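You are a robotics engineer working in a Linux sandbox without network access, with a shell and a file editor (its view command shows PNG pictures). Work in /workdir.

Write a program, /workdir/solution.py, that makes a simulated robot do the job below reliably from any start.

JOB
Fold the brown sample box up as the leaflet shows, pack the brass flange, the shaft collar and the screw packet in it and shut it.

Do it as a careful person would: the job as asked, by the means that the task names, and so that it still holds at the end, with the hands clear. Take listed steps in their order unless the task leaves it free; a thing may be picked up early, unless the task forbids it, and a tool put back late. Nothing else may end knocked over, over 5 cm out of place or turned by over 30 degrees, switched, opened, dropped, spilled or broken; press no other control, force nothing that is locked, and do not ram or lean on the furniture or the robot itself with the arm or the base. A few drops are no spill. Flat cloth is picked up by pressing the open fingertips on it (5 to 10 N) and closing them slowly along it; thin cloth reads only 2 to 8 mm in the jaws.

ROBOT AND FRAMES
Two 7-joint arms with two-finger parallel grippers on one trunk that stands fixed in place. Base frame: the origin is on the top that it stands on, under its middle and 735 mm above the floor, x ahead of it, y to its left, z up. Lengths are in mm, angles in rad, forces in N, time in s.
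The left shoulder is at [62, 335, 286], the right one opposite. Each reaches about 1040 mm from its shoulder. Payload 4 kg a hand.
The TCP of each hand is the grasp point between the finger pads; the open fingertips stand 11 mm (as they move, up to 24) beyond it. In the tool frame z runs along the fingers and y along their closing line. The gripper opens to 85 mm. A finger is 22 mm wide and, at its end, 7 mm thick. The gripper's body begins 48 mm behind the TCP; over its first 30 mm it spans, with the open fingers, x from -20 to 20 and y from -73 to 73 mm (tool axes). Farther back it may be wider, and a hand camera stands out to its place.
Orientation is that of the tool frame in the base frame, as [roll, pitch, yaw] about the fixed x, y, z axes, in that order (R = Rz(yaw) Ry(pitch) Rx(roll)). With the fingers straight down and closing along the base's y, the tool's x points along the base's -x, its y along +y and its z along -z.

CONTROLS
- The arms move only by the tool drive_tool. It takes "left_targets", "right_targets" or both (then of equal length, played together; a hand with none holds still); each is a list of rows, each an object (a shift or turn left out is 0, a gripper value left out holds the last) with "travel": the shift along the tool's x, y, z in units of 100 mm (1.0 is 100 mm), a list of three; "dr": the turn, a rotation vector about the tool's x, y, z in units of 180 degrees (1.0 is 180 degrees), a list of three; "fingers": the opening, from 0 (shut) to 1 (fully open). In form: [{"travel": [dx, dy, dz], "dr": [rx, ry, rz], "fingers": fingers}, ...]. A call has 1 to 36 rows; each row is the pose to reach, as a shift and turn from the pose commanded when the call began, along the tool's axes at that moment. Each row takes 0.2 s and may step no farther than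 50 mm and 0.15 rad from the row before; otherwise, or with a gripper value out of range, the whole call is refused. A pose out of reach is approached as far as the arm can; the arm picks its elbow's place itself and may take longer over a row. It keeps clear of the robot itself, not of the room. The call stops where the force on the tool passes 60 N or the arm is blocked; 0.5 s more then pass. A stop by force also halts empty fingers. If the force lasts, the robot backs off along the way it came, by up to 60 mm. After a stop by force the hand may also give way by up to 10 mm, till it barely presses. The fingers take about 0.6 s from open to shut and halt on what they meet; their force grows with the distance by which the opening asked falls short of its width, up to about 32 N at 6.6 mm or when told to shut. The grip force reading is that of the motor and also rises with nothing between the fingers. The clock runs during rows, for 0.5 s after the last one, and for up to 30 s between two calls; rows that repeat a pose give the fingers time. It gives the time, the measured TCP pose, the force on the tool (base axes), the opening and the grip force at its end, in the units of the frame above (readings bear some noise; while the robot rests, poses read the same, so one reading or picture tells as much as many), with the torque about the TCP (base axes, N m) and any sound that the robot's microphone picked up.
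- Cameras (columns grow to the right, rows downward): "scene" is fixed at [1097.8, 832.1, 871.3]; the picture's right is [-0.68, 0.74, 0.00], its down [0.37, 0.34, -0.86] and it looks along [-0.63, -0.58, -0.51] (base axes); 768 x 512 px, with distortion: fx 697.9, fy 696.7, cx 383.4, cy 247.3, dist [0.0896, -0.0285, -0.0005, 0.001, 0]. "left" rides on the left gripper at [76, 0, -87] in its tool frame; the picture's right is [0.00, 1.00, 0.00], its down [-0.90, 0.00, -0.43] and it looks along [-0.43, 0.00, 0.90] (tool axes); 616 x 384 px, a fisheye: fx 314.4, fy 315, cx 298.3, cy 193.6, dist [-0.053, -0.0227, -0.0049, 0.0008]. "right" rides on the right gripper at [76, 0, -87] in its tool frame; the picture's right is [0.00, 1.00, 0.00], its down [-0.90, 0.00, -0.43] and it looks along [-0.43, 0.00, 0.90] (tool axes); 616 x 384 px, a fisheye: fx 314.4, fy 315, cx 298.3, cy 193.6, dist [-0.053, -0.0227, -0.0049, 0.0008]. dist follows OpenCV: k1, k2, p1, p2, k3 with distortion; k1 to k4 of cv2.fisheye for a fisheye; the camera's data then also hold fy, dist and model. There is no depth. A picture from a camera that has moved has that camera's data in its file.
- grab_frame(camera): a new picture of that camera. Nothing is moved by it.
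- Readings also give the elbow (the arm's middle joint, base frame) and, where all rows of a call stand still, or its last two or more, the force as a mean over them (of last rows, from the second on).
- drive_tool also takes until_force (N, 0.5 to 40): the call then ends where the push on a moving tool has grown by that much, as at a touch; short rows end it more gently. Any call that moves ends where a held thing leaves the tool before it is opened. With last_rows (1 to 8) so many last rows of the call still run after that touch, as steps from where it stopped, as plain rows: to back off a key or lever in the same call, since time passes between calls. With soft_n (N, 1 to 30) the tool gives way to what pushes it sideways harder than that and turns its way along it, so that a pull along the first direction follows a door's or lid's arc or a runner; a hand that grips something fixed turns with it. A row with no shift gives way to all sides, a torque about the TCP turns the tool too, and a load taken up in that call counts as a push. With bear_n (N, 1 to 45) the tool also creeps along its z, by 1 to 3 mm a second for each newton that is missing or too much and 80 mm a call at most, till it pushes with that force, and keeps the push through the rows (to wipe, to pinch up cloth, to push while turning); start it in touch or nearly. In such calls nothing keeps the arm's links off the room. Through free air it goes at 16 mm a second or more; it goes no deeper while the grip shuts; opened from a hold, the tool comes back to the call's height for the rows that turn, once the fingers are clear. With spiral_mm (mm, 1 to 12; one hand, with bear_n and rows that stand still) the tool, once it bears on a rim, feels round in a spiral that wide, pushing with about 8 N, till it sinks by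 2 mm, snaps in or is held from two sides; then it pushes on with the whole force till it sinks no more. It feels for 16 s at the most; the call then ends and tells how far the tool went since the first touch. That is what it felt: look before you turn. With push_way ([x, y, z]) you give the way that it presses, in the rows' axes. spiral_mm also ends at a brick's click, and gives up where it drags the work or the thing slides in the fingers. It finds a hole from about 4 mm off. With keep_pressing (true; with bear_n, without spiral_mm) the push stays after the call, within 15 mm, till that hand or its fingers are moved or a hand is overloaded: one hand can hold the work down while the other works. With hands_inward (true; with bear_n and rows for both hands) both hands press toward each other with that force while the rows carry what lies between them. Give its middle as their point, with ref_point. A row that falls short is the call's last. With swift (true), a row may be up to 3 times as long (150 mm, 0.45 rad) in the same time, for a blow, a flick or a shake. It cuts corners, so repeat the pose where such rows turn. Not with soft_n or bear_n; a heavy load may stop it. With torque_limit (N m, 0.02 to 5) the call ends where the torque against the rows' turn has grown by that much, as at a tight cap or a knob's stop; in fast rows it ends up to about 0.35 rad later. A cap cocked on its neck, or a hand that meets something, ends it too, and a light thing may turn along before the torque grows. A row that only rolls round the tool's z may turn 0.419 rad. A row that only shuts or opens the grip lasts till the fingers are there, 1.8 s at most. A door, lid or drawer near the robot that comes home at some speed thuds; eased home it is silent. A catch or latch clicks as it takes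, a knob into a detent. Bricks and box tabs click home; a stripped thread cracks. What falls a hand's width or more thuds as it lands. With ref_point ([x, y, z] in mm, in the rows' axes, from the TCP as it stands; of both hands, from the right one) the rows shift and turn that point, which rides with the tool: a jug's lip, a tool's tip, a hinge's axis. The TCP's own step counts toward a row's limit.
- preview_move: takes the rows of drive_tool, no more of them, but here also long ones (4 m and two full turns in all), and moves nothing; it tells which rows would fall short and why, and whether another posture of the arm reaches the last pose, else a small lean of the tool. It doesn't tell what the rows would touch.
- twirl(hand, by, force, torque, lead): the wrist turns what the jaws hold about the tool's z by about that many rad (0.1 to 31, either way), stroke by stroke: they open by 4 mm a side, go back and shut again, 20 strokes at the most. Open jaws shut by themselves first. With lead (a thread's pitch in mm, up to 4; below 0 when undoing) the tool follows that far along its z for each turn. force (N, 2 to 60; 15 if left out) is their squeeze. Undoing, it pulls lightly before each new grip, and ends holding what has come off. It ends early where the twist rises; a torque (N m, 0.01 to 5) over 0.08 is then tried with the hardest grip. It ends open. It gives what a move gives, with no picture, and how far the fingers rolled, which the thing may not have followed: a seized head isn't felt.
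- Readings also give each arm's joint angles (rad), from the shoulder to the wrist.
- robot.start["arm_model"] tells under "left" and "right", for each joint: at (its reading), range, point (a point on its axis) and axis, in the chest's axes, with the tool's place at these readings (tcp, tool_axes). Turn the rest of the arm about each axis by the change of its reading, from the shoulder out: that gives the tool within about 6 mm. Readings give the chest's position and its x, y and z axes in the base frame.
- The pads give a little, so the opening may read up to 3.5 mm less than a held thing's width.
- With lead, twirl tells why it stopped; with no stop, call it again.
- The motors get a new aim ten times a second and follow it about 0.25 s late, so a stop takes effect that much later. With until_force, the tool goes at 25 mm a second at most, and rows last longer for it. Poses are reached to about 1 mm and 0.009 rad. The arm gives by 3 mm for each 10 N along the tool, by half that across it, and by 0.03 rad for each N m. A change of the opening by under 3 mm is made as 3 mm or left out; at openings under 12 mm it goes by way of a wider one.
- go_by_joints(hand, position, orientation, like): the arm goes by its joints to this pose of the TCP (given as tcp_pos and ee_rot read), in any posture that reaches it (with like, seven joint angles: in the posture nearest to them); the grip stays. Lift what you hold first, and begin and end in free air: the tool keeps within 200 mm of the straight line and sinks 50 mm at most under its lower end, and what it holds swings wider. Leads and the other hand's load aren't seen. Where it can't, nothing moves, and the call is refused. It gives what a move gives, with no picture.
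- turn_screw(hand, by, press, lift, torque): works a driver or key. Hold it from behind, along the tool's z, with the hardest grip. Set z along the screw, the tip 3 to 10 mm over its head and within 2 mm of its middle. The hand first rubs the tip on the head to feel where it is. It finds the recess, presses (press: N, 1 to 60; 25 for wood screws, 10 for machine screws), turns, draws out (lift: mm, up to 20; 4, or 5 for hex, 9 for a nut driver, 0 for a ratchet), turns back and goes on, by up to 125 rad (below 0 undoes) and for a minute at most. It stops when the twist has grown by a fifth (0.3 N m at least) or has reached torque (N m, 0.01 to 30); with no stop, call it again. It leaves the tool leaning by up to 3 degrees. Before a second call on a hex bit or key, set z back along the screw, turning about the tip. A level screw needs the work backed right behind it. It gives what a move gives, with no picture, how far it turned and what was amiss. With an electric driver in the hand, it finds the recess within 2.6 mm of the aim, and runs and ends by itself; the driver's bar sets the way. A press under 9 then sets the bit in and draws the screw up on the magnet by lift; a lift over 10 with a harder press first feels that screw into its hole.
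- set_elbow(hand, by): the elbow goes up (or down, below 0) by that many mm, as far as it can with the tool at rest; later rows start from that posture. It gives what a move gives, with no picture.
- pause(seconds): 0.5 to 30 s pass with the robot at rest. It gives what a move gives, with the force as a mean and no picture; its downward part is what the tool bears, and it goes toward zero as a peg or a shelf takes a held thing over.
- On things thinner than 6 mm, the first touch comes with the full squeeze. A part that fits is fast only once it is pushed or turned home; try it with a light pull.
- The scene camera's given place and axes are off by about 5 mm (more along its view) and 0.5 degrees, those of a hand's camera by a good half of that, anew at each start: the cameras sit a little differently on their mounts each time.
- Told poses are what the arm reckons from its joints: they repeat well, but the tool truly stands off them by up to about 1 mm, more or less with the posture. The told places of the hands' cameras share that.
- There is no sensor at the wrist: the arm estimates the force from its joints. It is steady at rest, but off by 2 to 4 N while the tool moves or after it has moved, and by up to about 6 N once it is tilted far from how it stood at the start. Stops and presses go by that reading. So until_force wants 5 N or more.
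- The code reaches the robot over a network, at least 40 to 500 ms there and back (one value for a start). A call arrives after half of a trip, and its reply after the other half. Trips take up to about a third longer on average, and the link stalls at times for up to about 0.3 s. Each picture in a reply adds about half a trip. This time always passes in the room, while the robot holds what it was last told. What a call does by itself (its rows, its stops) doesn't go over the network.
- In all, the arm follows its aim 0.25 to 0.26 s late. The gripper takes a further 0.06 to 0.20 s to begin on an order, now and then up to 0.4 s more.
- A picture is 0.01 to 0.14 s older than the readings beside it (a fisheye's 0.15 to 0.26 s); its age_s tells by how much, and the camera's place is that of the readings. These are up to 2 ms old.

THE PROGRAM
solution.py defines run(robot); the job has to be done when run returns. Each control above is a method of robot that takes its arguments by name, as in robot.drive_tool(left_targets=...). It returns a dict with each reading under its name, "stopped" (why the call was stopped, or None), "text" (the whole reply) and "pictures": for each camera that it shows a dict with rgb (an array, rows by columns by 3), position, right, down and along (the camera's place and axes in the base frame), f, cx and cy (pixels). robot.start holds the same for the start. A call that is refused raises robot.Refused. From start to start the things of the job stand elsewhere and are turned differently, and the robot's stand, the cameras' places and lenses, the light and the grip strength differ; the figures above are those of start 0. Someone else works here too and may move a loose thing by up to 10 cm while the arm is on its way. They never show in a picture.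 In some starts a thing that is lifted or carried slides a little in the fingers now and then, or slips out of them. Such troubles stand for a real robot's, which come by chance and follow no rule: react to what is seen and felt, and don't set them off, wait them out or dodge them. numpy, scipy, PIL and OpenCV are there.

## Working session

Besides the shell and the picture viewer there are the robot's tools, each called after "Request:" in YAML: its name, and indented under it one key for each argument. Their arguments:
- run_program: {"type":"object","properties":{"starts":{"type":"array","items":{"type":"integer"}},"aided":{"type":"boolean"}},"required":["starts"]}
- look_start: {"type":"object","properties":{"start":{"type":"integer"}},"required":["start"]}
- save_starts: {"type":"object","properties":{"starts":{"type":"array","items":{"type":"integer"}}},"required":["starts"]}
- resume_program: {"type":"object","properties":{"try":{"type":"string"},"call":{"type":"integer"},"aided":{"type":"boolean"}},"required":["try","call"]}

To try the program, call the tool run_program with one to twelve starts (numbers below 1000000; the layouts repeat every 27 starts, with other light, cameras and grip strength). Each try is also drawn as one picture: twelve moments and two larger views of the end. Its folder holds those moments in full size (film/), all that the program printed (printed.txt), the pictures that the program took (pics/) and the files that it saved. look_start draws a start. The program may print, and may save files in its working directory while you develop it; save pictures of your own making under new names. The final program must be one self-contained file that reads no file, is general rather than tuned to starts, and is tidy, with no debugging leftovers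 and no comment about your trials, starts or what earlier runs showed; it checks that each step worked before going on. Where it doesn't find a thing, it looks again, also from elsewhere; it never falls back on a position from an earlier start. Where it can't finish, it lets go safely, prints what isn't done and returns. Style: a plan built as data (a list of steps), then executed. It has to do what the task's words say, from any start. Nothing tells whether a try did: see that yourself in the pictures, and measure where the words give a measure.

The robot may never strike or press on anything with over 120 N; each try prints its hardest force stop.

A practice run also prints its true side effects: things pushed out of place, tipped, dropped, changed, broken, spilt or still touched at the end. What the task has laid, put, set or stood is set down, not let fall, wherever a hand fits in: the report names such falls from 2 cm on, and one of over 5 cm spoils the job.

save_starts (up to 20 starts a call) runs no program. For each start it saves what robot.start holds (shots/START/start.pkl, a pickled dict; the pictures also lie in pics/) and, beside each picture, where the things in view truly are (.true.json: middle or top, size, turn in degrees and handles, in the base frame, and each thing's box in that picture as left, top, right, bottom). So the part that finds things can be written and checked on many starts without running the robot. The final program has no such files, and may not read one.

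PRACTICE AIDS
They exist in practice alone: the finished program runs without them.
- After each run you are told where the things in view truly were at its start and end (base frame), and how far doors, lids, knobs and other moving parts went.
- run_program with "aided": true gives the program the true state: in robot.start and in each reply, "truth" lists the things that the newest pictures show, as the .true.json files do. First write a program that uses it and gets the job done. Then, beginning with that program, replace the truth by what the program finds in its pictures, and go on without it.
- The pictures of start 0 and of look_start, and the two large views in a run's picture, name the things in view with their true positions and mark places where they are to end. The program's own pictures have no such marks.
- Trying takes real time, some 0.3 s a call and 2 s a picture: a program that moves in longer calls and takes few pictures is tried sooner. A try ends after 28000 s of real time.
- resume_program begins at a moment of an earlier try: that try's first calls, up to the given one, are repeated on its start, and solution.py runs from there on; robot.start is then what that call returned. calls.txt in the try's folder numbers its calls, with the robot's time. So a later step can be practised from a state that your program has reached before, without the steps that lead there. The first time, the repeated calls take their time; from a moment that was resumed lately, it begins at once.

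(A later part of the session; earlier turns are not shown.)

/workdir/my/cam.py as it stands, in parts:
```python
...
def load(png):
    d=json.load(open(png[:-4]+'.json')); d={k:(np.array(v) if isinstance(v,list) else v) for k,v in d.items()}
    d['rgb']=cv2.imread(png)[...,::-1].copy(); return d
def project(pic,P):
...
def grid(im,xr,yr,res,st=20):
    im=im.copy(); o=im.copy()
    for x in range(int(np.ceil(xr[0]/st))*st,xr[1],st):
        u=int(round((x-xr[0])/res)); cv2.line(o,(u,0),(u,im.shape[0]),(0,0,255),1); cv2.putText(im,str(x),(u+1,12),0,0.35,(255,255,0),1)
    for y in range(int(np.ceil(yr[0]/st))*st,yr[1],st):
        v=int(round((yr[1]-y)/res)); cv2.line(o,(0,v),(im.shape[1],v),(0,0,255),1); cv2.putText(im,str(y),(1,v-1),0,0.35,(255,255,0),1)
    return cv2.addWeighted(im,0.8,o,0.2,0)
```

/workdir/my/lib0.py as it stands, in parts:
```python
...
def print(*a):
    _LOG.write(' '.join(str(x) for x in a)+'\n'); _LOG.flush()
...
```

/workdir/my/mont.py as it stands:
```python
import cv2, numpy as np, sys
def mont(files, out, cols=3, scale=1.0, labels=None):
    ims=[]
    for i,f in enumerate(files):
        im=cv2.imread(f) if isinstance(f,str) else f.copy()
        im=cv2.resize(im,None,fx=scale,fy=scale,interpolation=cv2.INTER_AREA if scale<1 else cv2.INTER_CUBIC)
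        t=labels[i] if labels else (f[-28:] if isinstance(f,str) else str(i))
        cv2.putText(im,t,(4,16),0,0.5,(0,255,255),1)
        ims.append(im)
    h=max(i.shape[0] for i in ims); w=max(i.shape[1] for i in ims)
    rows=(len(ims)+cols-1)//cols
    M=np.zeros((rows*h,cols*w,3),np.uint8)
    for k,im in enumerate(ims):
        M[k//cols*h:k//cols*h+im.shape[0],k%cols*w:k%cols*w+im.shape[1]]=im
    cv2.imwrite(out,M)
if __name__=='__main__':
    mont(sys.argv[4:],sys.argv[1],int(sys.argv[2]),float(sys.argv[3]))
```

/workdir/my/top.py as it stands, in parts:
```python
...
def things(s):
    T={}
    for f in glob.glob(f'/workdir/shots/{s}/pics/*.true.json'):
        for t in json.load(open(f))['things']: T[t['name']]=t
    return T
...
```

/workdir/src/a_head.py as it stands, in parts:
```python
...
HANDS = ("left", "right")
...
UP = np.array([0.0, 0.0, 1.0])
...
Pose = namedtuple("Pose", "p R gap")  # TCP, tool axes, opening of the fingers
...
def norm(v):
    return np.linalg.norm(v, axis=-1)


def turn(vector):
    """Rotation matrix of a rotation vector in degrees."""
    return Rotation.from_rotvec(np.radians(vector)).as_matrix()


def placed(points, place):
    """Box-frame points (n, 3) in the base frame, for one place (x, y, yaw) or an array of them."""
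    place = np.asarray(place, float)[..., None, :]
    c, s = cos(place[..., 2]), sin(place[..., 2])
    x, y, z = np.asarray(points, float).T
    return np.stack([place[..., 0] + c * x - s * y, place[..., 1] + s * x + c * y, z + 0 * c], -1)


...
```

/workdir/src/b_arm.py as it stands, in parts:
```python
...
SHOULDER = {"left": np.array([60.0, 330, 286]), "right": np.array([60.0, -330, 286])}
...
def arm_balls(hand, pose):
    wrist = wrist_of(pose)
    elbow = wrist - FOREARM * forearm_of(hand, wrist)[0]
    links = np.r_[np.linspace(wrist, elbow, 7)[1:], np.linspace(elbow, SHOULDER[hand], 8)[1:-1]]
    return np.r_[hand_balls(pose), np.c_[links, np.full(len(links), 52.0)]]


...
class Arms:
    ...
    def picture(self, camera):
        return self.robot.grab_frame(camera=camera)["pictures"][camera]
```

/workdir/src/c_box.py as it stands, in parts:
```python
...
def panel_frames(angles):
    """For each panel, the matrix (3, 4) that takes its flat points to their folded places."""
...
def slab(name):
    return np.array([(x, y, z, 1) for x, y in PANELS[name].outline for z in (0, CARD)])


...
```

```bash
cd /workdir/src; cat > e_see.py <<'E'

# ------------------------------------------------------------------------------------ seeing

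def robot_balls():
    """Balls over the parts of the robot that stand still: the arms' bases and the camera pole."""
    balls = [(*SHOULDER[hand][:2], z, 50 if z < 240 else 62) for hand in HANDS for z in range(0, 301, 30)]
    balls += [(0, 0, z, 48) for z in (0, 25)] + [(x, 0, 88, 29) for x in range(-60, 41, 20)]
    balls += [(-0.3 * (z - 90), 0, z, 22) for z in range(110, 600, 30)]
    return np.array(balls, float)


ROBOT = robot_balls()
TINT = (-0.07, -0.10)  # about log(red / green) and log(blue / green) of the table


def table_cells(size):
    return grid(np.arange(-200, 600, size), np.arange(-700, 700, size))


def ring_mean(image, inner, outer):
    distance = norm(grid(*[np.arange(-outer, outer + 1)] * 2))
    kernel = ((distance >= inner) & (distance <= outer)).astype("f4")
    return cv2.filter2D(image.astype("f4"), -1, kernel / kernel.sum())


class View:
    """One picture, with its colours taken relative to the table's."""

    def __init__(self, camera, picture, mounts, in_the_way):
        self.camera, self.picture, self.mounts, self.in_the_way = camera, picture, mounts, in_the_way
        light = np.log(cv2.GaussianBlur(picture["rgb"].astype("f4"), (0, 0), 0.7) + 4)
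        colour = np.dstack([light[..., 0] - light[..., 1], light[..., 2] - light[..., 1], light[..., 1]])
        lit = colour[::3, ::3][colour[::3, ::3, 2] > 4]
        table = np.array([*TINT, 5.0])
        for width in (0.07, 0.05, 0.04, 0.03):
            near = lit[norm((lit[:, :2] - table[:2]) * (1, 0.6)) < width]
            table = np.median(near, 0) if len(near) > 100 else table
        self.colour = (colour - table).astype("f4")

    def eye(self, mount=None):
        """The camera's place and axes, corrected for how it sits on its mount."""
        mount = self.mounts[self.camera] if mount is None else mount
        axes = np.column_stack([self.picture[key] for key in ("right", "down", "along")])
        return self.picture["position"] + axes @ mount[:3], axes @ turn(mount[3:])

    def colours(self, points):
        """Warmth, blueness and brightness at points (rows, columns, 3); NaN outside the picture."""
        position, axes = self.eye()
        x, y, z = np.moveaxis((points - position) @ axes, -1, 0)
        off_axis = np.hypot(x, y) + 1e-9
        angle, k = np.arctan2(off_axis, z), self.picture["dist"]
        if self.picture["model"] == "fisheye":
            spread, seen = angle * np.polyval([*k[::-1], 1], angle**2), angle < 1.03
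        else:
            slope = np.tan(np.minimum(angle, 0.8))
            spread, seen = slope * np.polyval([k[4], k[1], k[0], 1], slope**2), angle < 0.8
        u = np.where(seen, self.picture["cx"] + self.picture["f"] * spread * x / off_axis, -9)
        v = self.picture["cy"] + self.picture["fy"] * spread * y / off_axis
        found = cv2.remap(self.colour, u.astype("f4"), v.astype("f4"), cv2.INTER_LINEAR,
                          borderValue=(np.nan,) * 3)
        return np.moveaxis(found, -1, 0)

    def open_to(self, points):
        """Which points are not hidden behind the robot."""
        position = self.eye()[0]
        rays = points - position
        length = norm(rays)[..., None]
        centres, radii = self.in_the_way[:, :3] - position, self.in_the_way[:, 3]
        along = rays @ centres.T / length
        hit = (norm(centres)**2 - along**2 < radii**2) & (along > 0) & (along < length + radii)
        return ~hit[..., norm(centres) > radii + 12].any(-1)

    def pixel_size(self, points):
        return norm(points - self.eye()[0]) / self.picture["f"]


def at_height(points, z):
    return np.concatenate([points[..., :2], np.full(points.shape[:-1] + (1,), float(z))], -1)


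def is_table(colours):
    warm, blue, bright = colours
    return (np.abs(warm) < 0.065) & (np.abs(blue) < 0.09) & (bright > -1.3)


def is_card(colours):
    warm, blue, bright = colours
    return (warm > 0.19) & (warm < 0.7) & (blue < -0.12) & (blue > -0.1 - 1.3 * warm) & (bright > -1.5)


def cast(points, eye):
    """Where points appear on the table top, seen from eye."""
    stretch = eye[2] / np.maximum(eye[2] - points[..., 2:], 0.15 * eye[2])
    return eye[:2] + (points[..., :2] - eye[:2]) * stretch


def in_box_frame(point, place):
    return turn(-UP * place[2]) @ (point - [place[0], place[1], 0])


def silhouette(frames, eye, size):
    """The box's image on the table top as a square mask round the box frame's origin."""
    mask = np.zeros((int(800 / size),) * 2, np.uint8)
    for name, frame in frames.items():
        corners = (cast(slab(name) @ frame.T, eye)[:, ::-1] + 400) / size
        cv2.fillConvexPoly(mask, cv2.convexHull((corners * 16).round().astype("i4")), 1, shift=4)
    return mask


def search_box(views, angles, around, shift, swing):
    """The place, within shift mm and swing degrees of around, where card and table fit best."""
    size, half = 4, 100
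    span = np.arange(-half - shift // size, half + shift // size) * size
    cells = at_height(grid(around[0] + span, around[1] + span), 0)
    yaws = around[2] + np.arange(-swing, swing + 1, 4.0)
    scores = 0
    for view in views:
        colours = view.colours(cells)
        card, table = is_card(colours).astype("f4"), is_table(colours).astype("f4")
        evidence = card * (cv2.dilate(table, np.ones((25, 25))) + 0.3) - table * 1.3
        layers = []
        for yaw in yaws:
            eye = in_box_frame(view.eye()[0], (*around[:2], yaw))
            mask = silhouette(panel_frames(angles), eye, size)
            mask = cv2.warpAffine(mask, cv2.getRotationMatrix2D((half, half), yaw, 1), mask.shape)
            pattern = 2.0 * mask - cv2.dilate(mask, np.ones((15, 15)))
            layers.append(cv2.matchTemplate(evidence, pattern.astype("f4"), cv2.TM_CCORR))
        scores = scores + np.array(layers)
    k, i, j = np.unravel_index(np.argmax(scores), scores.shape)
    return np.array([around[0] + span[i + half], around[1] + span[j + half], yaws[k]])


RIMS = {name: [np.vstack(part) for part in zip(rim(name, 6, 0), rim(name, 6, CARD))] for name in PANELS}
Edges = namedtuple("Edges", "view panel point normal ray weight missed")


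def find_edges(view, place, angles, reach):
    """Along the box's expected outline: where card truly gives way to table, within reach mm."""
    position, axes = view.eye()
    frames, eye = panel_frames(angles), in_box_frame(position, place)
    mask = silhouette(frames, eye, 0.5)
    panel = np.concatenate([np.full(len(RIMS[name][0]), i) for i, name in enumerate(frames)])
    flat, way = (np.vstack([RIMS[name][k] for name in frames]) for k in (0, 1))
    matrices = np.array(list(frames.values()))[panel]
    spot, ahead = (cast(np.einsum("nij,nj->ni", matrices, p), eye) for p in (flat, flat + way))
    normal = (ahead - spot)[:, ::-1] * (1, -1) / np.maximum(norm(ahead - spot), 1e-6)[:, None]

    def covered(offset):
        i, j = np.clip((spot + normal * offset + 400) * 2, 0, 1599).round().astype(int).T
        return mask[i, j] > 0

    normal[covered(1.0)] *= -1
    keep = covered(-1.0) & covered(-3) & ~covered(0.8) & ~covered(3) & ~covered(6)
    panel, flat, normal = panel[keep], flat[keep], placed(at_height(normal[keep], 0), (0, 0, place[2]))
    spot = placed(at_height(spot[keep], 0), place)
    pixel = np.maximum(view.pixel_size(spot), 0.5)
    steps = np.arange(-60, 61)
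    offsets = steps * pixel[:, None] / 2
    colours = view.colours(spot[:, None] + normal[:, None] * offsets[..., None])
    card, table = (ndimage.uniform_filter1d(test(colours).astype(float), 5) for test in (is_card, is_table))
    fit = (np.roll(card, 5, 1) > 0.7) & (np.roll(table, -6, 1) > 0.7) & (np.abs(steps) < 50)
    fit &= np.abs(offsets) <= reach
    fall = np.nan_to_num(np.roll(colours[0], 2, 1) - np.roll(colours[0], -2, 1))
    best = np.argmax(np.where(fit, fall + 1 - 0.05 * np.abs(offsets) / reach, 0), 1).clip(9, 111)
    profile = np.take_along_axis(colours[0], best[:, None] + np.arange(-7, 8), 1)
    inside, outside = profile[:, :3].mean(1), profile[:, -3:].mean(1)
    found = fit.any(1) & (inside - outside > 0.15)
    share = ((profile[:, 2:-2] - outside[:, None]) / np.maximum(inside - outside, 0.1)[:, None]).clip(0, 1)
    edge = spot + normal * ((steps[best] - 5.5 + share.sum(1)) * pixel / 2)[:, None]
    missed = ~found & ((table[:, 53] > 0.7) | ((card[:, 67] > 0.7) & (colours[2, :, 67] > -0.3)))
    return Edges(view, panel[found], flat[found], normal[found, :2], ((edge - position) @ axes)[found],
                 1 / (0.5 + pixel[found]), panel[missed])


Fit = namedtuple("Fit", "place angles found missed spread")


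def fit_box(views, place, angles, reaches=(12, 5, 3), calibrate=()):
    """Fit the box's place and the bent creases, and if asked the mounts of cameras, to its outline."""
    bent = [name for name, angle in angles.items() if angle]
    first = np.r_[place, [angles[name] for name in bent], np.zeros(6 * len(calibrate))]
    leeway = np.r_[100, 100, 30, [1.5] * len(bent), [1, 1, 1, 0.1, 0.1, 0.1] * len(calibrate)]

    def unpack(x):
        mounts = x[3 + len(bent):].reshape(-1, 6)
        return x[:3], {**angles, **dict(zip(bent, x[3:]))}, dict(zip(calibrate, mounts))

    def errors(x):
        place, angles, mounts = unpack(x)
        matrices, parts = np.array(list(panel_frames(angles).values())), []
        for e in edges:
            position, axes = e.view.eye(mounts.get(e.view.camera))
            model = cast(placed(np.einsum("nij,nj->ni", matrices[e.panel], e.point), place), position)
            rays = e.ray @ axes.T
            seen = position[:2] - rays[:, :2] * position[2] / rays[:, 2:]
            off = ((seen - model) * e.normal).sum(1) * e.weight
            parts.append(off / (1 + (off / 0.8)**2)**0.3)
        return np.r_[np.concatenate(parts), (x - first) / leeway]

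    x = first
    for reach in reaches:
        edges = [find_edges(view, *unpack(x)[:2], reach) for view in views]
        result = least_squares(errors, x, x_scale=leeway.clip(0, 1), max_nfev=12)
        x = result.x
        views[0].mounts.update(unpack(x)[2])
    spread = np.sqrt(np.diag(np.linalg.inv(result.jac.T @ result.jac)))[:3] * (1, 1, 3)
    edges = [find_edges(view, *unpack(x)[:2], 2.5) for view in views]
    return Fit(*unpack(x)[:2], np.concatenate([e.panel for e in edges]),
               np.concatenate([e.missed for e in edges]), spread.max())


def sound(fit):
    return len(fit.found) >= 30 and len(fit.missed) < 0.25 * len(fit.found) and fit.spread < 0.8


def item_marks(name, colours):
    """How well each spot of a top view with 2 mm cells looks like the middle of this item."""
    warm, blue, bright = colours
    if name == "brass flange":
        gold = (warm > 0.15) & (blue < -0.25 - warm)
        return ring_mean(gold, 4, 9) - ring_mean(gold, 14, 17)
    if name == "screw packet":
        green = packet_mask(colours)
        return ring_mean(green, 0, 12) - ring_mean(green, 19, 23)
    steel = (warm > 0.055) & (warm < 0.2) & (blue > -0.09) & (bright > -0.9)
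    ground = is_table(colours) | is_card(colours)
    return (ring_mean(steel, 6, 9) - ring_mean(steel, 14, 17)) * np.minimum(1, 1.6 * ring_mean(ground, 14, 17))


def packet_mask(colours):
    green = ((colours[0] < -0.16) & (colours[1] < 0.1)).astype(np.uint8)
    green = cv2.morphologyEx(green, cv2.MORPH_OPEN, np.ones((1, 1)))
    return cv2.morphologyEx(green, cv2.MORPH_CLOSE, cv2.getStructuringElement(cv2.MORPH_ELLIPSE, (19, 19)))


def find_item(name, views, cells, floor=0.0):
    """The place (x, y, yaw of its length) of an item among cells (2 mm apart), or None."""
    cells = at_height(cells, floor + (8 if name == "brass flange" else 15))
    total, weights, tops = 0, 1e-9, []
    for view in views:
        tops.append(view.colours(cells))
        visible = np.kron(view.open_to(cells[::4, ::4]), np.ones((4, 4)))[:cells.shape[0], :cells.shape[1]]
        weight = (ring_mean(visible * np.isfinite(tops[-1][0]), 0, 10) > 0.8) / view.pixel_size(cells)**3
        total, weights = total + weight * item_marks(name, tops[-1]), weights + weight
    marks = cv2.GaussianBlur(total / weights, (0, 0), 1.5)
    best = np.unravel_index(np.argmax(marks), marks.shape)
    if marks[best] < 0.35:
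        return None
    if name != "screw packet":
        return np.r_[cells[best][:2], 0]
    labels = ndimage.label(packet_mask(max(tops, key=lambda top: item_marks(name, top)[best])))[0]
    blob = cells[labels == labels[best]][:, :2].astype("f4")
    middle, (length, width), yaw = cv2.minAreaRect(blob)
    return np.r_[middle, yaw + 90 * (width > length)]

E
cat > /workdir/my/ld.py <<'E'
import sys,time,pickle,json,glob,os
sys.path.insert(0,'/workdir/my')
from cam import load
from top import things
for f in sorted(glob.glob('/workdir/src/[a-h]_*.py')): exec(compile(open(f).read(),f,'exec'))
np.set_printoptions(precision=1,suppress=True,linewidth=170)
def survey(run):
    M={c:np.zeros(6) for c in('left','right','scene')}
    return [View(c,p,M,np.vstack([ROBOT]+[arm_balls(h,Pose(*told[h])) for h in HANDS])) for c,p,tr,told in pickle.load(open(f'/workdir/runs/{run}/survey.pkl','rb'))]
E
cat > /workdir/my/t4.py <<'E'
exec(open('/workdir/my/ld.py').read())
ims=[]
for s in(12,23,3,26):
    V=survey(f'045_start{s}'); H=[v for v in V if v.camera!='scene']; T=things(s); b=T['brown sample box']
    t=time.time(); p=search_box(H[2:],{},(180,0,0),300,180); t1=time.time(); f=fit_box(H,p,{}); t2=time.time()
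    print(s,b['centre'],b['yaw'],p,f.place,len(f.found),len(f.missed),round(f.spread,2),'%.1f %.1f'%(t1-t,t2-t1))
    f=fit_box(H,f.place,{},(5,3,3),HANDS); print('   cal',f.place,len(f.found),len(f.missed),V[0].mounts['left'].round(2).tolist(),V[0].mounts['right'].round(2).tolist(),'%.1f'%(time.time()-t2))
    for n in('brass flange','shaft collar','screw packet'):
        t=time.time(); print('   ',n,T[n]['centre'],T[n]['yaw'],find_item(n,H,table_cells(2)),'%.1f'%(time.time()-t))
    v=V[4 if s!=26 else 3]; im=v.picture['rgb'][...,::-1].copy()
    from cam import project
    for x,y,z,r in ROBOT:
        uv,ok=project(v.picture,np.array([x,y,z]))
        if ok: cv2.circle(im,tuple(uv.astype(int).tolist()),int(r/v.pixel_size(np.array([x,y,z]))),(0,0,255),1)
    v=V[2]; im2=v.picture['rgb'][...,::-1].copy()
    for x,y,z,r in ROBOT[22:]:
        uv,ok=project(v.picture,np.array([x,y,z]))
        if ok: cv2.circle(im2,tuple(uv.astype(int).tolist()),int(r/v.pixel_size(np.array([x,y,z]))),(0,0,255),1)
    ims.append(cv2.resize(im2,None,fx=.5,fy=.5,interpolation=cv2.INTER_AREA))
cv2.imwrite('/workdir/my/m1.png',np.hstack(ims))
E
python3 /workdir/my/t4.py
```

```text
12 [57.0, -186.0, 2.0] -88.0 [  56. -188.  -88.] [  56.7 -188.6  -88.1] 445 7 0.23 1.2 0.2
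   cal [  56.1 -186.2  -88. ] 554 3 [1.5, 0.17, -0.57, 0.01, 0.12, 0.1] [-1.95, 0.75, 1.39, -0.07, -0.12, -0.05] 0.3
    brass flange [186.0, -14.0, 9.0] 20.0 [188. -14.   0.] 0.5
    shaft collar [81.0, -37.0, 9.0] -78.0 [ 82. -38.   0.] 0.4
    screw packet [23.0, -464.0, 9.0] -78.0 [199.  -1.  90.] 0.6
23 [211.0, -60.0, 2.0] 77.0 [208. -56.  76.] [211.1 -58.1  76.7] 232 3 0.37 1.0 0.1
   cal [210.9 -59.6  76.6] 316 3 [0.55, 0.41, -2.17, 0.04, 0.14, 0.24] [-0.75, 0.72, 1.88, -0.07, -0.23, -0.04] 0.2
    brass flange [200.0, -281.0, 9.0] -177.0 [ 200. -282.    0.] 0.4
    shaft collar [158.0, -194.0, 9.0] -60.0 [ 158. -192.    0.] 0.4
    screw packet [114.0, 215.0, 9.0] 27.0 [116.6 212.8  26.6] 0.6
3 [227.0, 26.0, 2.0] 111.0 [224.  28. 112.] [224.5  27.2 110.7] 410 47 0.3 1.2 0.2
   cal [226.7  26.5 110.6] 493 8 [1.13, -0.42, 0.97, 0.04, 0.08, -0.07] [-1.9, -1.22, 3.42, 0.25, 0.02, -0.09] 0.3
    brass flange [173.0, -150.0, 9.0] -31.0 [ 174. -150.    0.] 0.5
    shaft collar [159.0, -221.0, 9.0] -161.0 [ 158. -220.    0.] 0.4
    screw packet [236.0, 214.0, 9.0] -5.0 [236.8 213.1 173.7] 0.6
26 [168.0, -1.0, 2.0] -108.0 [ 168.    4. -108.] [ 169.6    2.  -109. ] 414 27 0.28 1.1 0.2
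   cal [ 169.3   -0.5 -108.4] 652 4 [3.31, 1.89, 0.77, -0.16, 0.29, -0.12] [1.16, -1.69, -3.78, 0.1, 0.01, -0.14] 0.3
    brass flange [12.0, 110.0, 9.0] 101.0 [ 16. 114.   0.] 0.4
    shaft collar [89.0, 166.0, 9.0] 82.0 [ 90. 166.   0.] 0.4
    screw packet [134.0, -212.0, 9.0] 90.0 [ 137. -207.   90.] 0.5
```

View /workdir/my/m1.png

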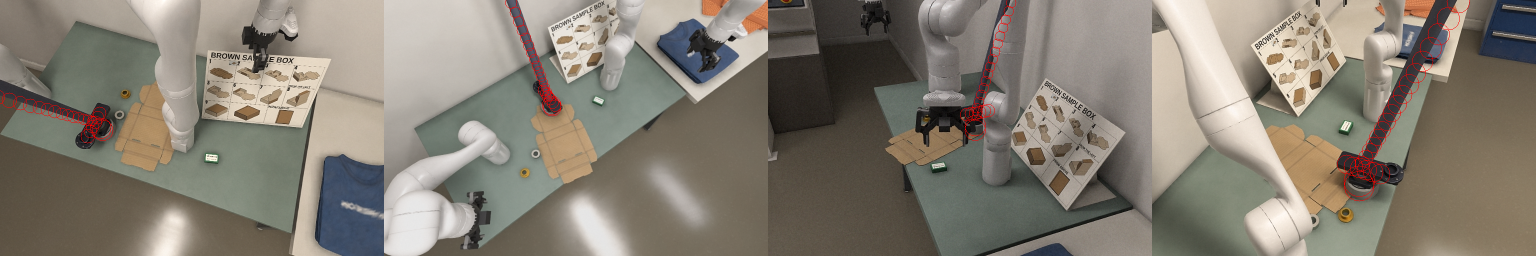

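```bash
cd /workdir; ls; ls src my; wc -l src/*.py; cat src/a_head.py src/b_arm.py
```

```text
my
pics
runs
shots
solution.py
src
start0
my:
a.png
b.png
cam.py
clear.py
e1.py
e10.py
e11.py
e12.py
e13.py
e14.py
e15.py
e16.py
e17.py
e18.py
e19.py
e2.py
e20.py
e21.py
e22.py
e23.py
e3.py
e4.py
e5.py
e6.py
e7.py
e8.py
e9.py
kin.py
last.sh
ld.py
leaf1.png
lg.sh
lib0.py
m1.png
m2.png
m3.png
mk.sh
mont.py
off.py
ops.py
patch.py
t1.py
t2.py
t3.py
t4.py
top.py

src:
a_head.py
b_arm.py
c_box.py
d_folds.py
e_see.py
s1.py
  104 src/a_head.py
  140 src/b_arm.py
   74 src/c_box.py
  177 src/d_folds.py
  255 src/e_see.py
   14 src/s1.py
  764 total
"""Fold the brown sample box, pack the flange, the collar and the screw packet, and shut it.

Lengths are in mm, angles in degrees. The box frame has its origin under the middle of the box's
floor, x toward one side wall and y toward the lid. Every fold is written down as hand strokes in
that frame; the box is then placed where both arms can make these strokes.
"""
from collections import namedtuple
from itertools import product

import cv2
import numpy as np
from scipy import ndimage, sparse
from scipy.optimize import least_squares
from scipy.sparse.csgraph import dijkstra
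from scipy.spatial.transform import Rotation

HANDS = ("left", "right")
OTHER = {"left": "right", "right": "left"}
UP = np.array([0.0, 0.0, 1.0])


class Trouble(Exception):
    """Something did not go as meant; the step may be tried again."""


# ---------------------------------------------------------------------------------- geometry

Pose = namedtuple("Pose", "p R gap")  # TCP, tool axes, opening of the fingers


def sin(deg):
    return np.sin(np.radians(deg))


def cos(deg):
    return np.cos(np.radians(deg))


def wrap(deg):
    return (deg + 180) % 360 - 180


def heading(deg):
    return np.stack([cos(deg), sin(deg), np.zeros_like(deg, float)], -1)


def azimuth(v):
    return np.degrees(np.arctan2(v[..., 1], v[..., 0]))


def norm(v):
    return np.linalg.norm(v, axis=-1)


def turn(vector):
    """Rotation matrix of a rotation vector in degrees."""
    return Rotation.from_rotvec(np.radians(vector)).as_matrix()


def placed(points, place):
    """Box-frame points (n, 3) in the base frame, for one place (x, y, yaw) or an array of them."""
    place = np.asarray(place, float)[..., None, :]
    c, s = cos(place[..., 2]), sin(place[..., 2])
    x, y, z = np.asarray(points, float).T
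    return np.stack([place[..., 0] + c * x - s * y, place[..., 1] + s * x + c * y, z + 0 * c], -1)


def carried(pose, place):
    """A box-frame pose in the base frame."""
    return Pose(placed([pose.p], place)[0], turn(UP * place[2]) @ pose.R, pose.gap)


def aim(camera, toward=0.0, lean=0.0):
    """Tool axes with the fingers down, the camera to one side and the wrist leaning to another."""
    upright = np.column_stack([heading(camera), heading(camera - 90), -UP])
    return turn(heading(toward + 90) * lean) @ upright


def finger_reach(gap):
    """How far the fingertips stand beyond the TCP."""
    return 24 - 13 * (gap / 85) ** 2.2


def tip(x, y, z, R, edge=(0, 0), gap=0.0):
    """The pose that puts a point of the fingertips' end plane (edge: its tool x, y) at x, y, z."""
    return Pose(np.array([x, y, z], float) - R @ [edge[0], edge[1], finger_reach(gap)], R, gap)


def raised(pose, by):
    return pose._replace(p=pose.p + UP * by)


def tip_height(pose):
    return pose.p[2] + pose.R[2, 2] * finger_reach(pose.gap)


def mirrored(pose):
    flip = np.diag([-1.0, 1, 1])
    return Pose(flip @ pose.p, flip @ pose.R @ np.diag([1.0, -1, 1]), pose.gap)


def grid(*axes):
    return np.stack(np.meshgrid(*axes, indexing="ij"), -1).astype(float)


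# -------------------------------------------------------------------------------------- arms

SHOULDER = {"left": np.array([60.0, 330, 286]), "right": np.array([60.0, -330, 286])}
UPPER_ARM, FOREARM, WRIST_TO_TCP = 421.0, 314.0, 309.5
NEAREST_WRIST, FARTHEST_WRIST, MOST_ROLL = 252.0, 700.0, 155.0


def wrist_of(pose):
    return pose.p - WRIST_TO_TCP * pose.R[:, 2]


def forearm_of(hand, wrist):
    """Direction from the raised elbow to the wrist, and the elbow's axis."""
    span = wrist - SHOULDER[hand]
    length = norm(span)
    bend = np.arccos(np.clip((FOREARM**2 + length**2 - UPPER_ARM**2) / (2 * FOREARM * length), -1, 1))
    slope = (np.arcsin(span[..., 2] / length) - bend)[..., None]
    return np.cos(slope) * heading(azimuth(span)) + np.sin(slope) * UP, heading(azimuth(span) + 90)


def reach_margin(hand, wrist, camera, fingers):
    """How far (about in mm) the arm stays from its limits; camera, fingers: the tool's x and z."""
    def dot(a, b):
        return (a * b).sum(-1)

    length = norm(wrist - SHOULDER[hand])
    along, axis = forearm_of(hand, wrist)
    outward = np.cross(axis, along) * -1
    straight = camera - (dot(camera, along) / (1 + dot(fingers, along)))[..., None] * (along + fingers)
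    twist = np.degrees(np.arctan2(dot(straight, axis), dot(straight, outward)))
    bend = np.degrees(np.arccos(np.clip(dot(fingers, along), -1, 1)))
    swivel = np.degrees(np.arctan2(-dot(fingers, axis), np.abs(dot(fingers, outward))))
    roll = np.maximum(np.abs(twist), np.abs(twist - swivel * np.minimum(1, bend / 20)))
    behind = np.abs(azimuth(wrist - SHOULDER[hand]))
    return np.min([length - NEAREST_WRIST, FARTHEST_WRIST - length, MOST_ROLL - roll, 108 - bend,
                   160 - behind], 0)


def hand_balls(pose):
    """Balls (x, y, z, radius) that cover the hand up to the wrist."""
    half, end = pose.gap / 2, finger_reach(pose.gap)
    balls = [(0, 0, -62, 26), (0, 0, -105, 39), (0, 0, -150, 41), (0, 0, -200, 41), (0, 0, -250, 44),
             (0, 0, -WRIST_TO_TCP, 58), (-40, 0, -101, 23), (80, 0, -101, 26), (48, 0, -112, 15)]
    for s in (-1, 1):
        balls += [(0, s * (half + 3), end - 8, 10), (0, s * (half + 4), end - 25, 12),
                  (0, s * (half + 13), end - 46, 20), (0, s * (41 + half / 4), -50, 24),
                  (57, s * 22, -153, 26)]
    balls = np.array(balls, float)
    balls[:, :3] = pose.p + balls[:, :3] @ pose.R.T
    return balls


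def arm_balls(hand, pose):
    wrist = wrist_of(pose)
    elbow = wrist - FOREARM * forearm_of(hand, wrist)[0]
    links = np.r_[np.linspace(wrist, elbow, 7)[1:], np.linspace(elbow, SHOULDER[hand], 8)[1:-1]]
    return np.r_[hand_balls(pose), np.c_[links, np.full(len(links), 52.0)]]


def ball_gap(a, b):
    return (norm(a[:, None, :3] - b[:, :3]) - a[:, None, 3] - b[:, 3]).min()


def glide(hand, start, goal):
    """Poses from start to goal that keep the wrist off the shoulder and never wind it up."""
    def numbers(pose):
        span = wrist_of(pose) - SHOULDER[hand]
        tilt = np.cross(-UP, pose.R[:, 2])
        tilt *= np.degrees(np.arccos(np.clip(-pose.R[2, 2], -1, 1))) / max(norm(tilt), 1e-9)
        roll = wrap(azimuth((turn(-tilt) @ pose.R)[:, 0]) - azimuth(span))
        return np.r_[span[:2], pose.p[2], roll, (turn(-UP * azimuth(span)) @ tilt)[:2]]

    a, b = numbers(start), numbers(goal)
    swing = azimuth(b) - azimuth(a)
    count = int(max(norm((b - a)[:3]) + abs(swing), 5.6 * (abs(swing + b[3] - a[3]) + norm((b - a)[4:]))) / 42)
    poses = []
    for row in np.linspace(a, b, count + 2)[1:]:
        radius = max(norm(row[:2]), min(norm(a[:2]), norm(b[:2]), 280))
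        R = turn(UP * azimuth(row)) @ turn([*row[4:], 0]) @ aim(row[3])
        wrist = SHOULDER[hand] + radius * heading(azimuth(row))
        poses.append(Pose(np.r_[(wrist + WRIST_TO_TCP * R[:, 2])[:2], row[2]], R, goal.gap))
    return poses


class Arms:
    """Moves the hands and keeps track of what they were last told."""

    def __init__(self, robot):
        self.robot, self.reply, self.heard = robot, robot.start, ""
        self.told = {hand: self.measured(hand) for hand in HANDS}

    def measured(self, hand):
        axes = Rotation.from_euler("xyz", self.reply[hand + "_ee_rot"]).as_matrix()
        gap = float(np.clip(self.reply[hand + "_opening"], 0, 85))
        return Pose(np.array(self.reply[hand + "_tcp_pos"], float), axes, gap)

    def move(self, hand, poses, step=46.0, **options):
        """Straight lines through the poses, in rows of at most step mm."""
        rows, last = [], self.told[hand]
        for pose in poses:
            spin = Rotation.from_matrix(last.R.T @ pose.R).as_rotvec(degrees=True)
            count = int(np.ceil(max(norm(pose.p - last.p) / step, norm(spin) / 8.5, 1) - 1e-6))
            for part in np.arange(1, count + 1) / count:
                rows.append(Pose(last.p + (pose.p - last.p) * part, last.R @ turn(spin * part), pose.gap))
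            last = pose
        for first in range(0, len(rows), 36):
            self.drive(hand, rows[first:first + 36], options)

    def drive(self, hand, rows, options):
        start = self.told[hand]
        targets = [{"travel": (start.R.T @ (row.p - start.p) / 100).tolist(),
                    "dr": (Rotation.from_matrix(start.R.T @ row.R).as_rotvec() / np.pi).tolist(),
                    "fingers": float(np.clip(row.gap / 85, 0, 1))} for row in rows]
        try:
            self.reply = self.robot.drive_tool(**{hand + "_targets": targets}, **options)
        except self.robot.Refused as refusal:
            raise Trouble(f"a move of the {hand} hand was refused: {refusal}")
        self.heard += "".join(line for line in self.reply["text"].split("\n") if "heard" in line)
        reached = self.measured(hand)._replace(gap=rows[-1].gap)
        short = "short by" in self.reply["text"]
        self.told[hand] = reached if self.reply["stopped"] or short or options else rows[-1]
        if self.reply["stopped"]:
            raise Trouble(f"the {hand} hand was stopped: {self.reply['stopped']}")

    def grip(self, hand, gap):
        self.move(hand, [self.told[hand]._replace(gap=gap)])
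        return self.reply[hand + "_opening"]

    def press(self, hand, force):
        """Bear straight down and keep that push until this hand is moved."""
        pose = self.told[hand]
        self.move(hand, [pose] * 3, bear_n=force, keep_pressing=True, push_way=(pose.R.T @ -UP).tolist())

    def wait(self, seconds):
        self.reply = self.robot.pause(seconds=seconds)

    def picture(self, camera):
        return self.robot.grab_frame(camera=camera)["pictures"][camera]
```

```bash
cd /workdir; cat src/c_box.py src/d_folds.py
```

```text
# ----------------------------------------------------------------------------------- the box

Panel = namedtuple("Panel", "parent hinge out outline")  # out: the way it lies from its crease


def strip(y0, y1, half0, half1):
    return [(-half0, y0), (half0, y0), (half1, y1), (-half1, y1)]


def box_panels():
    panels = {
        "floor": Panel(None, (0, 0), 0, strip(-61.5, 61.5, 76.5, 76.5)),
        "front wall": Panel("floor", (0, -61.5), -90, strip(-61.5, -106.5, 76.5, 76.5)),
        "wall top": Panel("front wall", (0, -106.5), -90, strip(-106.5, -113, 74, 74)),
        "inner wall": Panel("wall top", (0, -113), -90, strip(-113, -157, 73, 72)),
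        "back wall": Panel("floor", (0, 61.5), 90, strip(61.5, 106.5, 76.5, 76.5)),
        "lid": Panel("back wall", (0, 106.5), 90, strip(106.5, 219.5, 72.5, 72.5)),
        "lid flap": Panel("lid", (0, 219.5), 90, strip(219.5, 257, 66.5, 56)),
    }
    paired = {
        "side": Panel("floor", (76.5, 0), 0, [(76.5, -58.5), (121, -58.5), (121, 58.5), (76.5, 58.5)]),
        "front ear": Panel("side", (99, -58.5), -90,
                           [(79.5, -58.5), (119.5, -58.5), (119.5, -99), (109.5, -117), (79.5, -117)]),
        "back ear": Panel("side", (99, 58.5), 90,
                          [(79.5, 58.5), (119.5, 58.5), (119.5, 93), (109.5, 111), (79.5, 111)]),
        "lid wing": Panel("lid", (72.5, 176), 0, [(72.5, 113), (80, 115), (92, 126), (102, 140),
                                                  (109, 154), (109, 198), (72.5, 213)]),
        "tab": Panel("inner wall", (41, -157), -90, [(25, -157), (58, -157), (58, -160), (25, -160)]),
    }
    for (side, s), (name, p) in product((("right ", 1), ("left ", -1)), paired.items()):
        panels[side + name] = Panel(side + p.parent if p.parent in paired else p.parent,
                                    (s * p.hinge[0], p.hinge[1]), p.out if s > 0 else 180 - p.out,
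                                    [(s * x, y) for x, y in p.outline])
    return panels


PANELS = box_panels()
CARD = 3.0


def panel_frames(angles):
    """For each panel, the matrix (3, 4) that takes its flat points to their folded places."""
    frames = {}
    for name, panel in PANELS.items():
        own = np.eye(4)
        if angles.get(name):
            pivot = np.array([*panel.hinge, CARD / 2])
            own[:3, :3] = turn(heading(panel.out - 90) * angles[name])
            own[:3, 3] = pivot - own[:3, :3] @ pivot
        frames[name] = frames[panel.parent] @ own if panel.parent else own[:3]
    return frames


def rim(name, spacing, z):
    """Points round a flat panel (homogeneous), and the directions of the edges they lie on."""
    corners = np.array(PANELS[name].outline, float)
    points, ways = [], []
    for a, b in zip(corners, np.roll(corners, -1, 0)):
        count = int(norm(b - a) / spacing + 0.5)
        points += [[*(a + (b - a) * (i + 0.5) / count), z, 1] for i in range(count)]
        ways += [[*(b - a) / norm(b - a), 0, 0]] * count
    return np.reshape(points, (-1, 4)), np.reshape(ways, (-1, 4))


def slab(name):
    return np.array([(x, y, z, 1) for x, y in PANELS[name].outline for z in (0, CARD)])


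def box_points(angles):
    """A sparse cloud over the edges of all panels, in the box frame."""
    return np.vstack([np.r_[slab(name)[::2], rim(name, 28, 0)[0]] @ frame.T
                      for name, frame in panel_frames(angles).items()])


# --------------------------------------------------------------------------------- the folds

# role: "hold" or "work"; press: N that the hand keeps bearing down with; dwell: s of rest after it
Stroke = namedtuple("Stroke", "role poses step press dwell", defaults=(46.0, 0, 0))
# ways: alternative lists of strokes; angles: what the creases rest at afterwards
Fold = namedtuple("Fold", "name ways angles clicks", defaults=(False,))


def swung(hinge, out, angle, radius, off):
    """The point of a panel at this angle that lies radius from the crease and off its middle."""
    along, up = radius * cos(angle) - off * sin(angle), radius * sin(angle) + off * cos(angle)
    return np.array([*hinge, CARD / 2]) + along * heading(out) + up * UP


def poses_of(way, role):
    return [pose for stroke in way if stroke.role == role for pose in stroke.poses]


def flipped(way):
    return [stroke._replace(poses=[mirrored(pose) for pose in stroke.poses]) for stroke in way]


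def usable(ways):
    """Those ways in which the working hand stays off the holding one."""
    def apart(way):
        holder = next(hand_balls(stroke.poses[-1]) for stroke in way if stroke.press)
        return all(ball_gap(holder, hand_balls(pose)) > 2 for pose in poses_of(way, "work"))

    return [way for way in ways if apart(way)]


def held(x, y, z, R, work, edge=(0, 0), force=30):
    """The working strokes, with the other hand pressing the box down at x, y, z meanwhile."""
    hover, near = tip(x, y, z + 95, R, edge), tip(x, y, z + 6, R, edge)
    return [Stroke("hold", [hover, raised(near, 14), near], press=force), *work,
            Stroke("hold", [raised(near, 10), hover])]


def landing(at, hover=100):
    """Down to the table, ever more slowly; at(z) gives the pose."""
    return Stroke("work", [at(z) for z in (hover, 40, 12, 4, 1.5, -0.7)])


def crease_ways(hinge, out, length, peak, dwell, back):
    """Catch a flat panel by its edge, roll it up and over to peak, so that it rests upright.

    The holding hand presses back mm behind the crease. Both hands may lean along the crease.
    """
    radius, ways = length - 6.5, []
    for tilt, camera in product((0, 13, -13), (90, -90, 180)):
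        lean = turn(heading(out) * tilt)
        R = lean @ aim(out)

        def at(angle, radius, off):
            return tip(*swung(hinge, out, angle, radius, off) + UP * 7 * abs(sin(tilt)), R, (-11, 0))

        work = [landing(lambda z: at(0, length + 8, z - CARD / 2)),
                Stroke("work", [at(0, radius, -2.2)], step=3),
                Stroke("work", [at(a, radius, -2) for a in range(6, 91, 6)]),
                Stroke("work", [at(a, radius - 2, -1.5) for a in np.linspace(103, peak, 6)], dwell=dwell),
                Stroke("work", [at(a, radius - 2, -1.5) for a in np.linspace(peak - 12, 62, 7)]
                       + [at(0, radius, 65), at(0, radius, 100)])]
        spot = np.array([*hinge, CARD]) - back * heading(out)
        ways.append(held(*spot, lean @ aim(out + camera, out + 180, 17), work))
    return usable(ways)


def ear_ways(end):
    """Sweep an ear of the right side inward, then squeeze it against that side; end: its y sign."""
    ways = []
    for camera, holder_camera, tilt in product((-90, 90), (180, 90, -90), (0, 13, -13)):
        R = aim(camera)

        def at(x, y, z, gap):
            return tip(x + gap / 2, end * y, z, R, gap=gap)

        def swept(angle):
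            along, across = heading(angle + 90)[:2], heading(angle)[:2]
            corners = np.array([(0, 11), (0, -11), (-7, 11), (-7, -11), (-13, 8), (-13, -8)])
            depth = -corners @ across
            touch = np.average(corners, 0, np.exp(depth - depth.max()))
            x, y = ((76.5, 58.5) + (44 - max(0, angle - 60) / 10 - touch @ along) * along
                    + (CARD / 2 + depth.max()) * across)
            return at(x, y, 5 + min(angle, 60) / 15, 51 * np.clip((angle - 30) / 60, 0, 1))

        work = [Stroke("work", [at(114, 105, z, 0) for z in (100, 30, 10, 5)]),
                Stroke("work", [swept(angle) for angle in range(-10, 131, 10)]),
                Stroke("work", [at(66, 34.5, 10, 12)] * 4),
                Stroke("work", [at(62, 34.5, 10, 20)] * 2 + [at(62, 34.5, 100, 20)])]
        holder = turn(heading(0) * tilt) @ aim(holder_camera, 180, 17)
        ways.append(held(-30, -8 * end, CARD, holder, work))
    return usable(ways)


FRONT_HOLDS = [aim(90, 165, 18), aim(-90, 165, 18), aim(180, 150, 18)]


def front_wall_ways():
    """Roll the inner wall up by its edge, pinch it and draw the front wall upright by it."""
    def edge(angle, radius, off=-2.2):
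        return tip(*swung((0, -110), -90, angle, radius, off), aim(-90), (-11, 0))

    def pinch(y, z, gap):
        return tip(35, y + gap / 2, z, aim(0), gap=gap)

    def drawn(angle, gap=0):
        return pinch(-61 - 45 * cos(angle) - gap / 2, 24.5 + 45 * sin(angle), gap)

    work = [landing(lambda z: edge(0, 57, z - CARD / 2)),
            Stroke("work", [edge(0, 47)], step=3),
            Stroke("work", [edge(a, max(43, 47 - a / 5)) for a in range(7, 71, 7)]),
            Stroke("work", [edge(70, 66), edge(0, 50, 80), pinch(-166, 75, 60), pinch(-166, 20, 60),
                            pinch(-166, 8, 60)]),
            Stroke("work", [pinch(-150, 14, 55), pinch(-138, 22, 48), pinch(-124, 30, 36),
                            pinch(-110, 34, 22)] + [pinch(-107, 34, 0)] * 3),
            Stroke("work", [drawn(a) for a in (20, 30, 40, 50, 60, 70, 80, 90, 93)], dwell=20),
            Stroke("work", [drawn(a) for a in (90, 80, 70, 60)] + [drawn(60, 20)] * 3
                   + [pinch(-100, 125, 30)])]
    ways = usable([held(-25, 25, CARD, R, work) for R in FRONT_HOLDS])
    return ways + [flipped(way) for way in ways]


def inner_wall_ways():
    """Push the inner wall over and down, close the fingers on both walls, press the tabs home."""
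    def at(y, z, gap, lean):
        return tip(50, y, z, aim(0, -90, lean), (0, -gap / 2), gap)

    over = [(-135, 125, 0, 25), (-125, 80, 0, 25), (-110, 80, 0, 25), (-80, 82, 0, 25), (-55, 82, 0, 25),
            (-40, 76, 0, 22), (-29, 67, 0, 19), (-22, 58, 0, 15), (-19, 50, 0, 12), (-18, 43, 0, 8),
            (-19, 36, 0, 5), (-21, 28, 0, 0), (-26, 21, 0, 0), (-32, 18, 0, 0), (-36, 17, 0, 0)]
    again = [(-22, 22, 0, 0), (-22, 95, 0, 0), (-30, 110, 55, 15), (-62, 95, 55, 30), (-58, 75, 55, 30)]
    astride = [(-52, 64, 55, 30), (-36, 60, 53, 30), (-21, 55, 50, 30), (-20, 47, 48, 25),
               (-21, 40, 45, 20), (-23, 33, 42, 15), (-26, 27, 38, 10), (-30, 21, 33, 5),
               (-35, 17, 28, 0), (-39, 16, 24, 0), (-43, 16, 20, 0), (-48, 16, 14, 0)] + [(-51.5, 16, 11, 0)] * 3
    work = [Stroke("work", [at(*row) for row in rows]) for rows in (over, again, astride)]
    ways = []
    for way in usable([held(-30, 28, CARD, R, work) for R in FRONT_HOLDS]):
        R = turn(heading(90) * -6) @ way[0].poses[0].R
        top = [tip(-48, -58, z, R) for z in (90, 58, 53, 50, 47, 44, 42, 42, 42)]
        ways.append(way + [Stroke("hold", top), Stroke("work", [at(-50, 16, 14, 0)] * 3),
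                           Stroke("hold", [raised(top[0], 10)]),
                           Stroke("work", [at(-45, 16, 26, 0)] * 3 + [at(-45, 100, 26, 0)])])
    return ways + [flipped(way) for way in ways]


def lid_ways():
    """Crease the lid, push the back wall up and tip the lid shut.

    The holding finger leans on the front wall so that the flap slides down it into the box.
    """
    R = aim(-90, 0, 15)

    def at(y, z):
        return tip(30, y, z + 1.8, R, (11, 0))

    def lid(angle, radius, off=-2):
        return at(*swung((0, 106.5), 90, angle, radius, off)[1:])

    work = [Stroke("work", [at(242, 100), at(242, 40), at(242, 12), at(238, 4), at(232, 1.5), at(226, 0)]),
            Stroke("work", [lid(0, 114, -1.5), lid(1.5, 111.5)]
                   + [lid(a, 111) for a in (4, 8, 14, 20, 30, 40, 50, 60, 70, 80, 90, 97)], dwell=10),
            Stroke("work", [lid(a, 111.5) for a in (85, 70, 55, 45)] + [at(215, 70), at(215, 5)]),
            Stroke("work", [at(170, 5), at(140, 9), at(120, 12), at(109, 12)]
                   + [at(58 + 45 * cos(a), 12 + 45 * sin(a)) for a in range(10, 71, 10)]
                   + [at(65, 55), at(58, 54), at(52, 54)], dwell=10),
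            Stroke("work", [at(48, 70), at(30, 90), at(8, 92), at(2, 80), at(-4, 70), at(-8, 60), at(-10, 52),
                            at(-10, 47), at(-10, 44)], dwell=10),
            Stroke("work", [at(-10, 60), at(20, 130)])]
    ways = [held(-40, -52.8, 50, aim(-90, -90, 20), work, (-11, 0), 25)]
    return ways + [flipped(way) for way in ways]


def both_sides(name, ways, angle):
    return [Fold("right " + name, ways, {"right " + name: angle}),
            Fold("left " + name, [flipped(way) for way in ways], {"left " + name: angle})]
```

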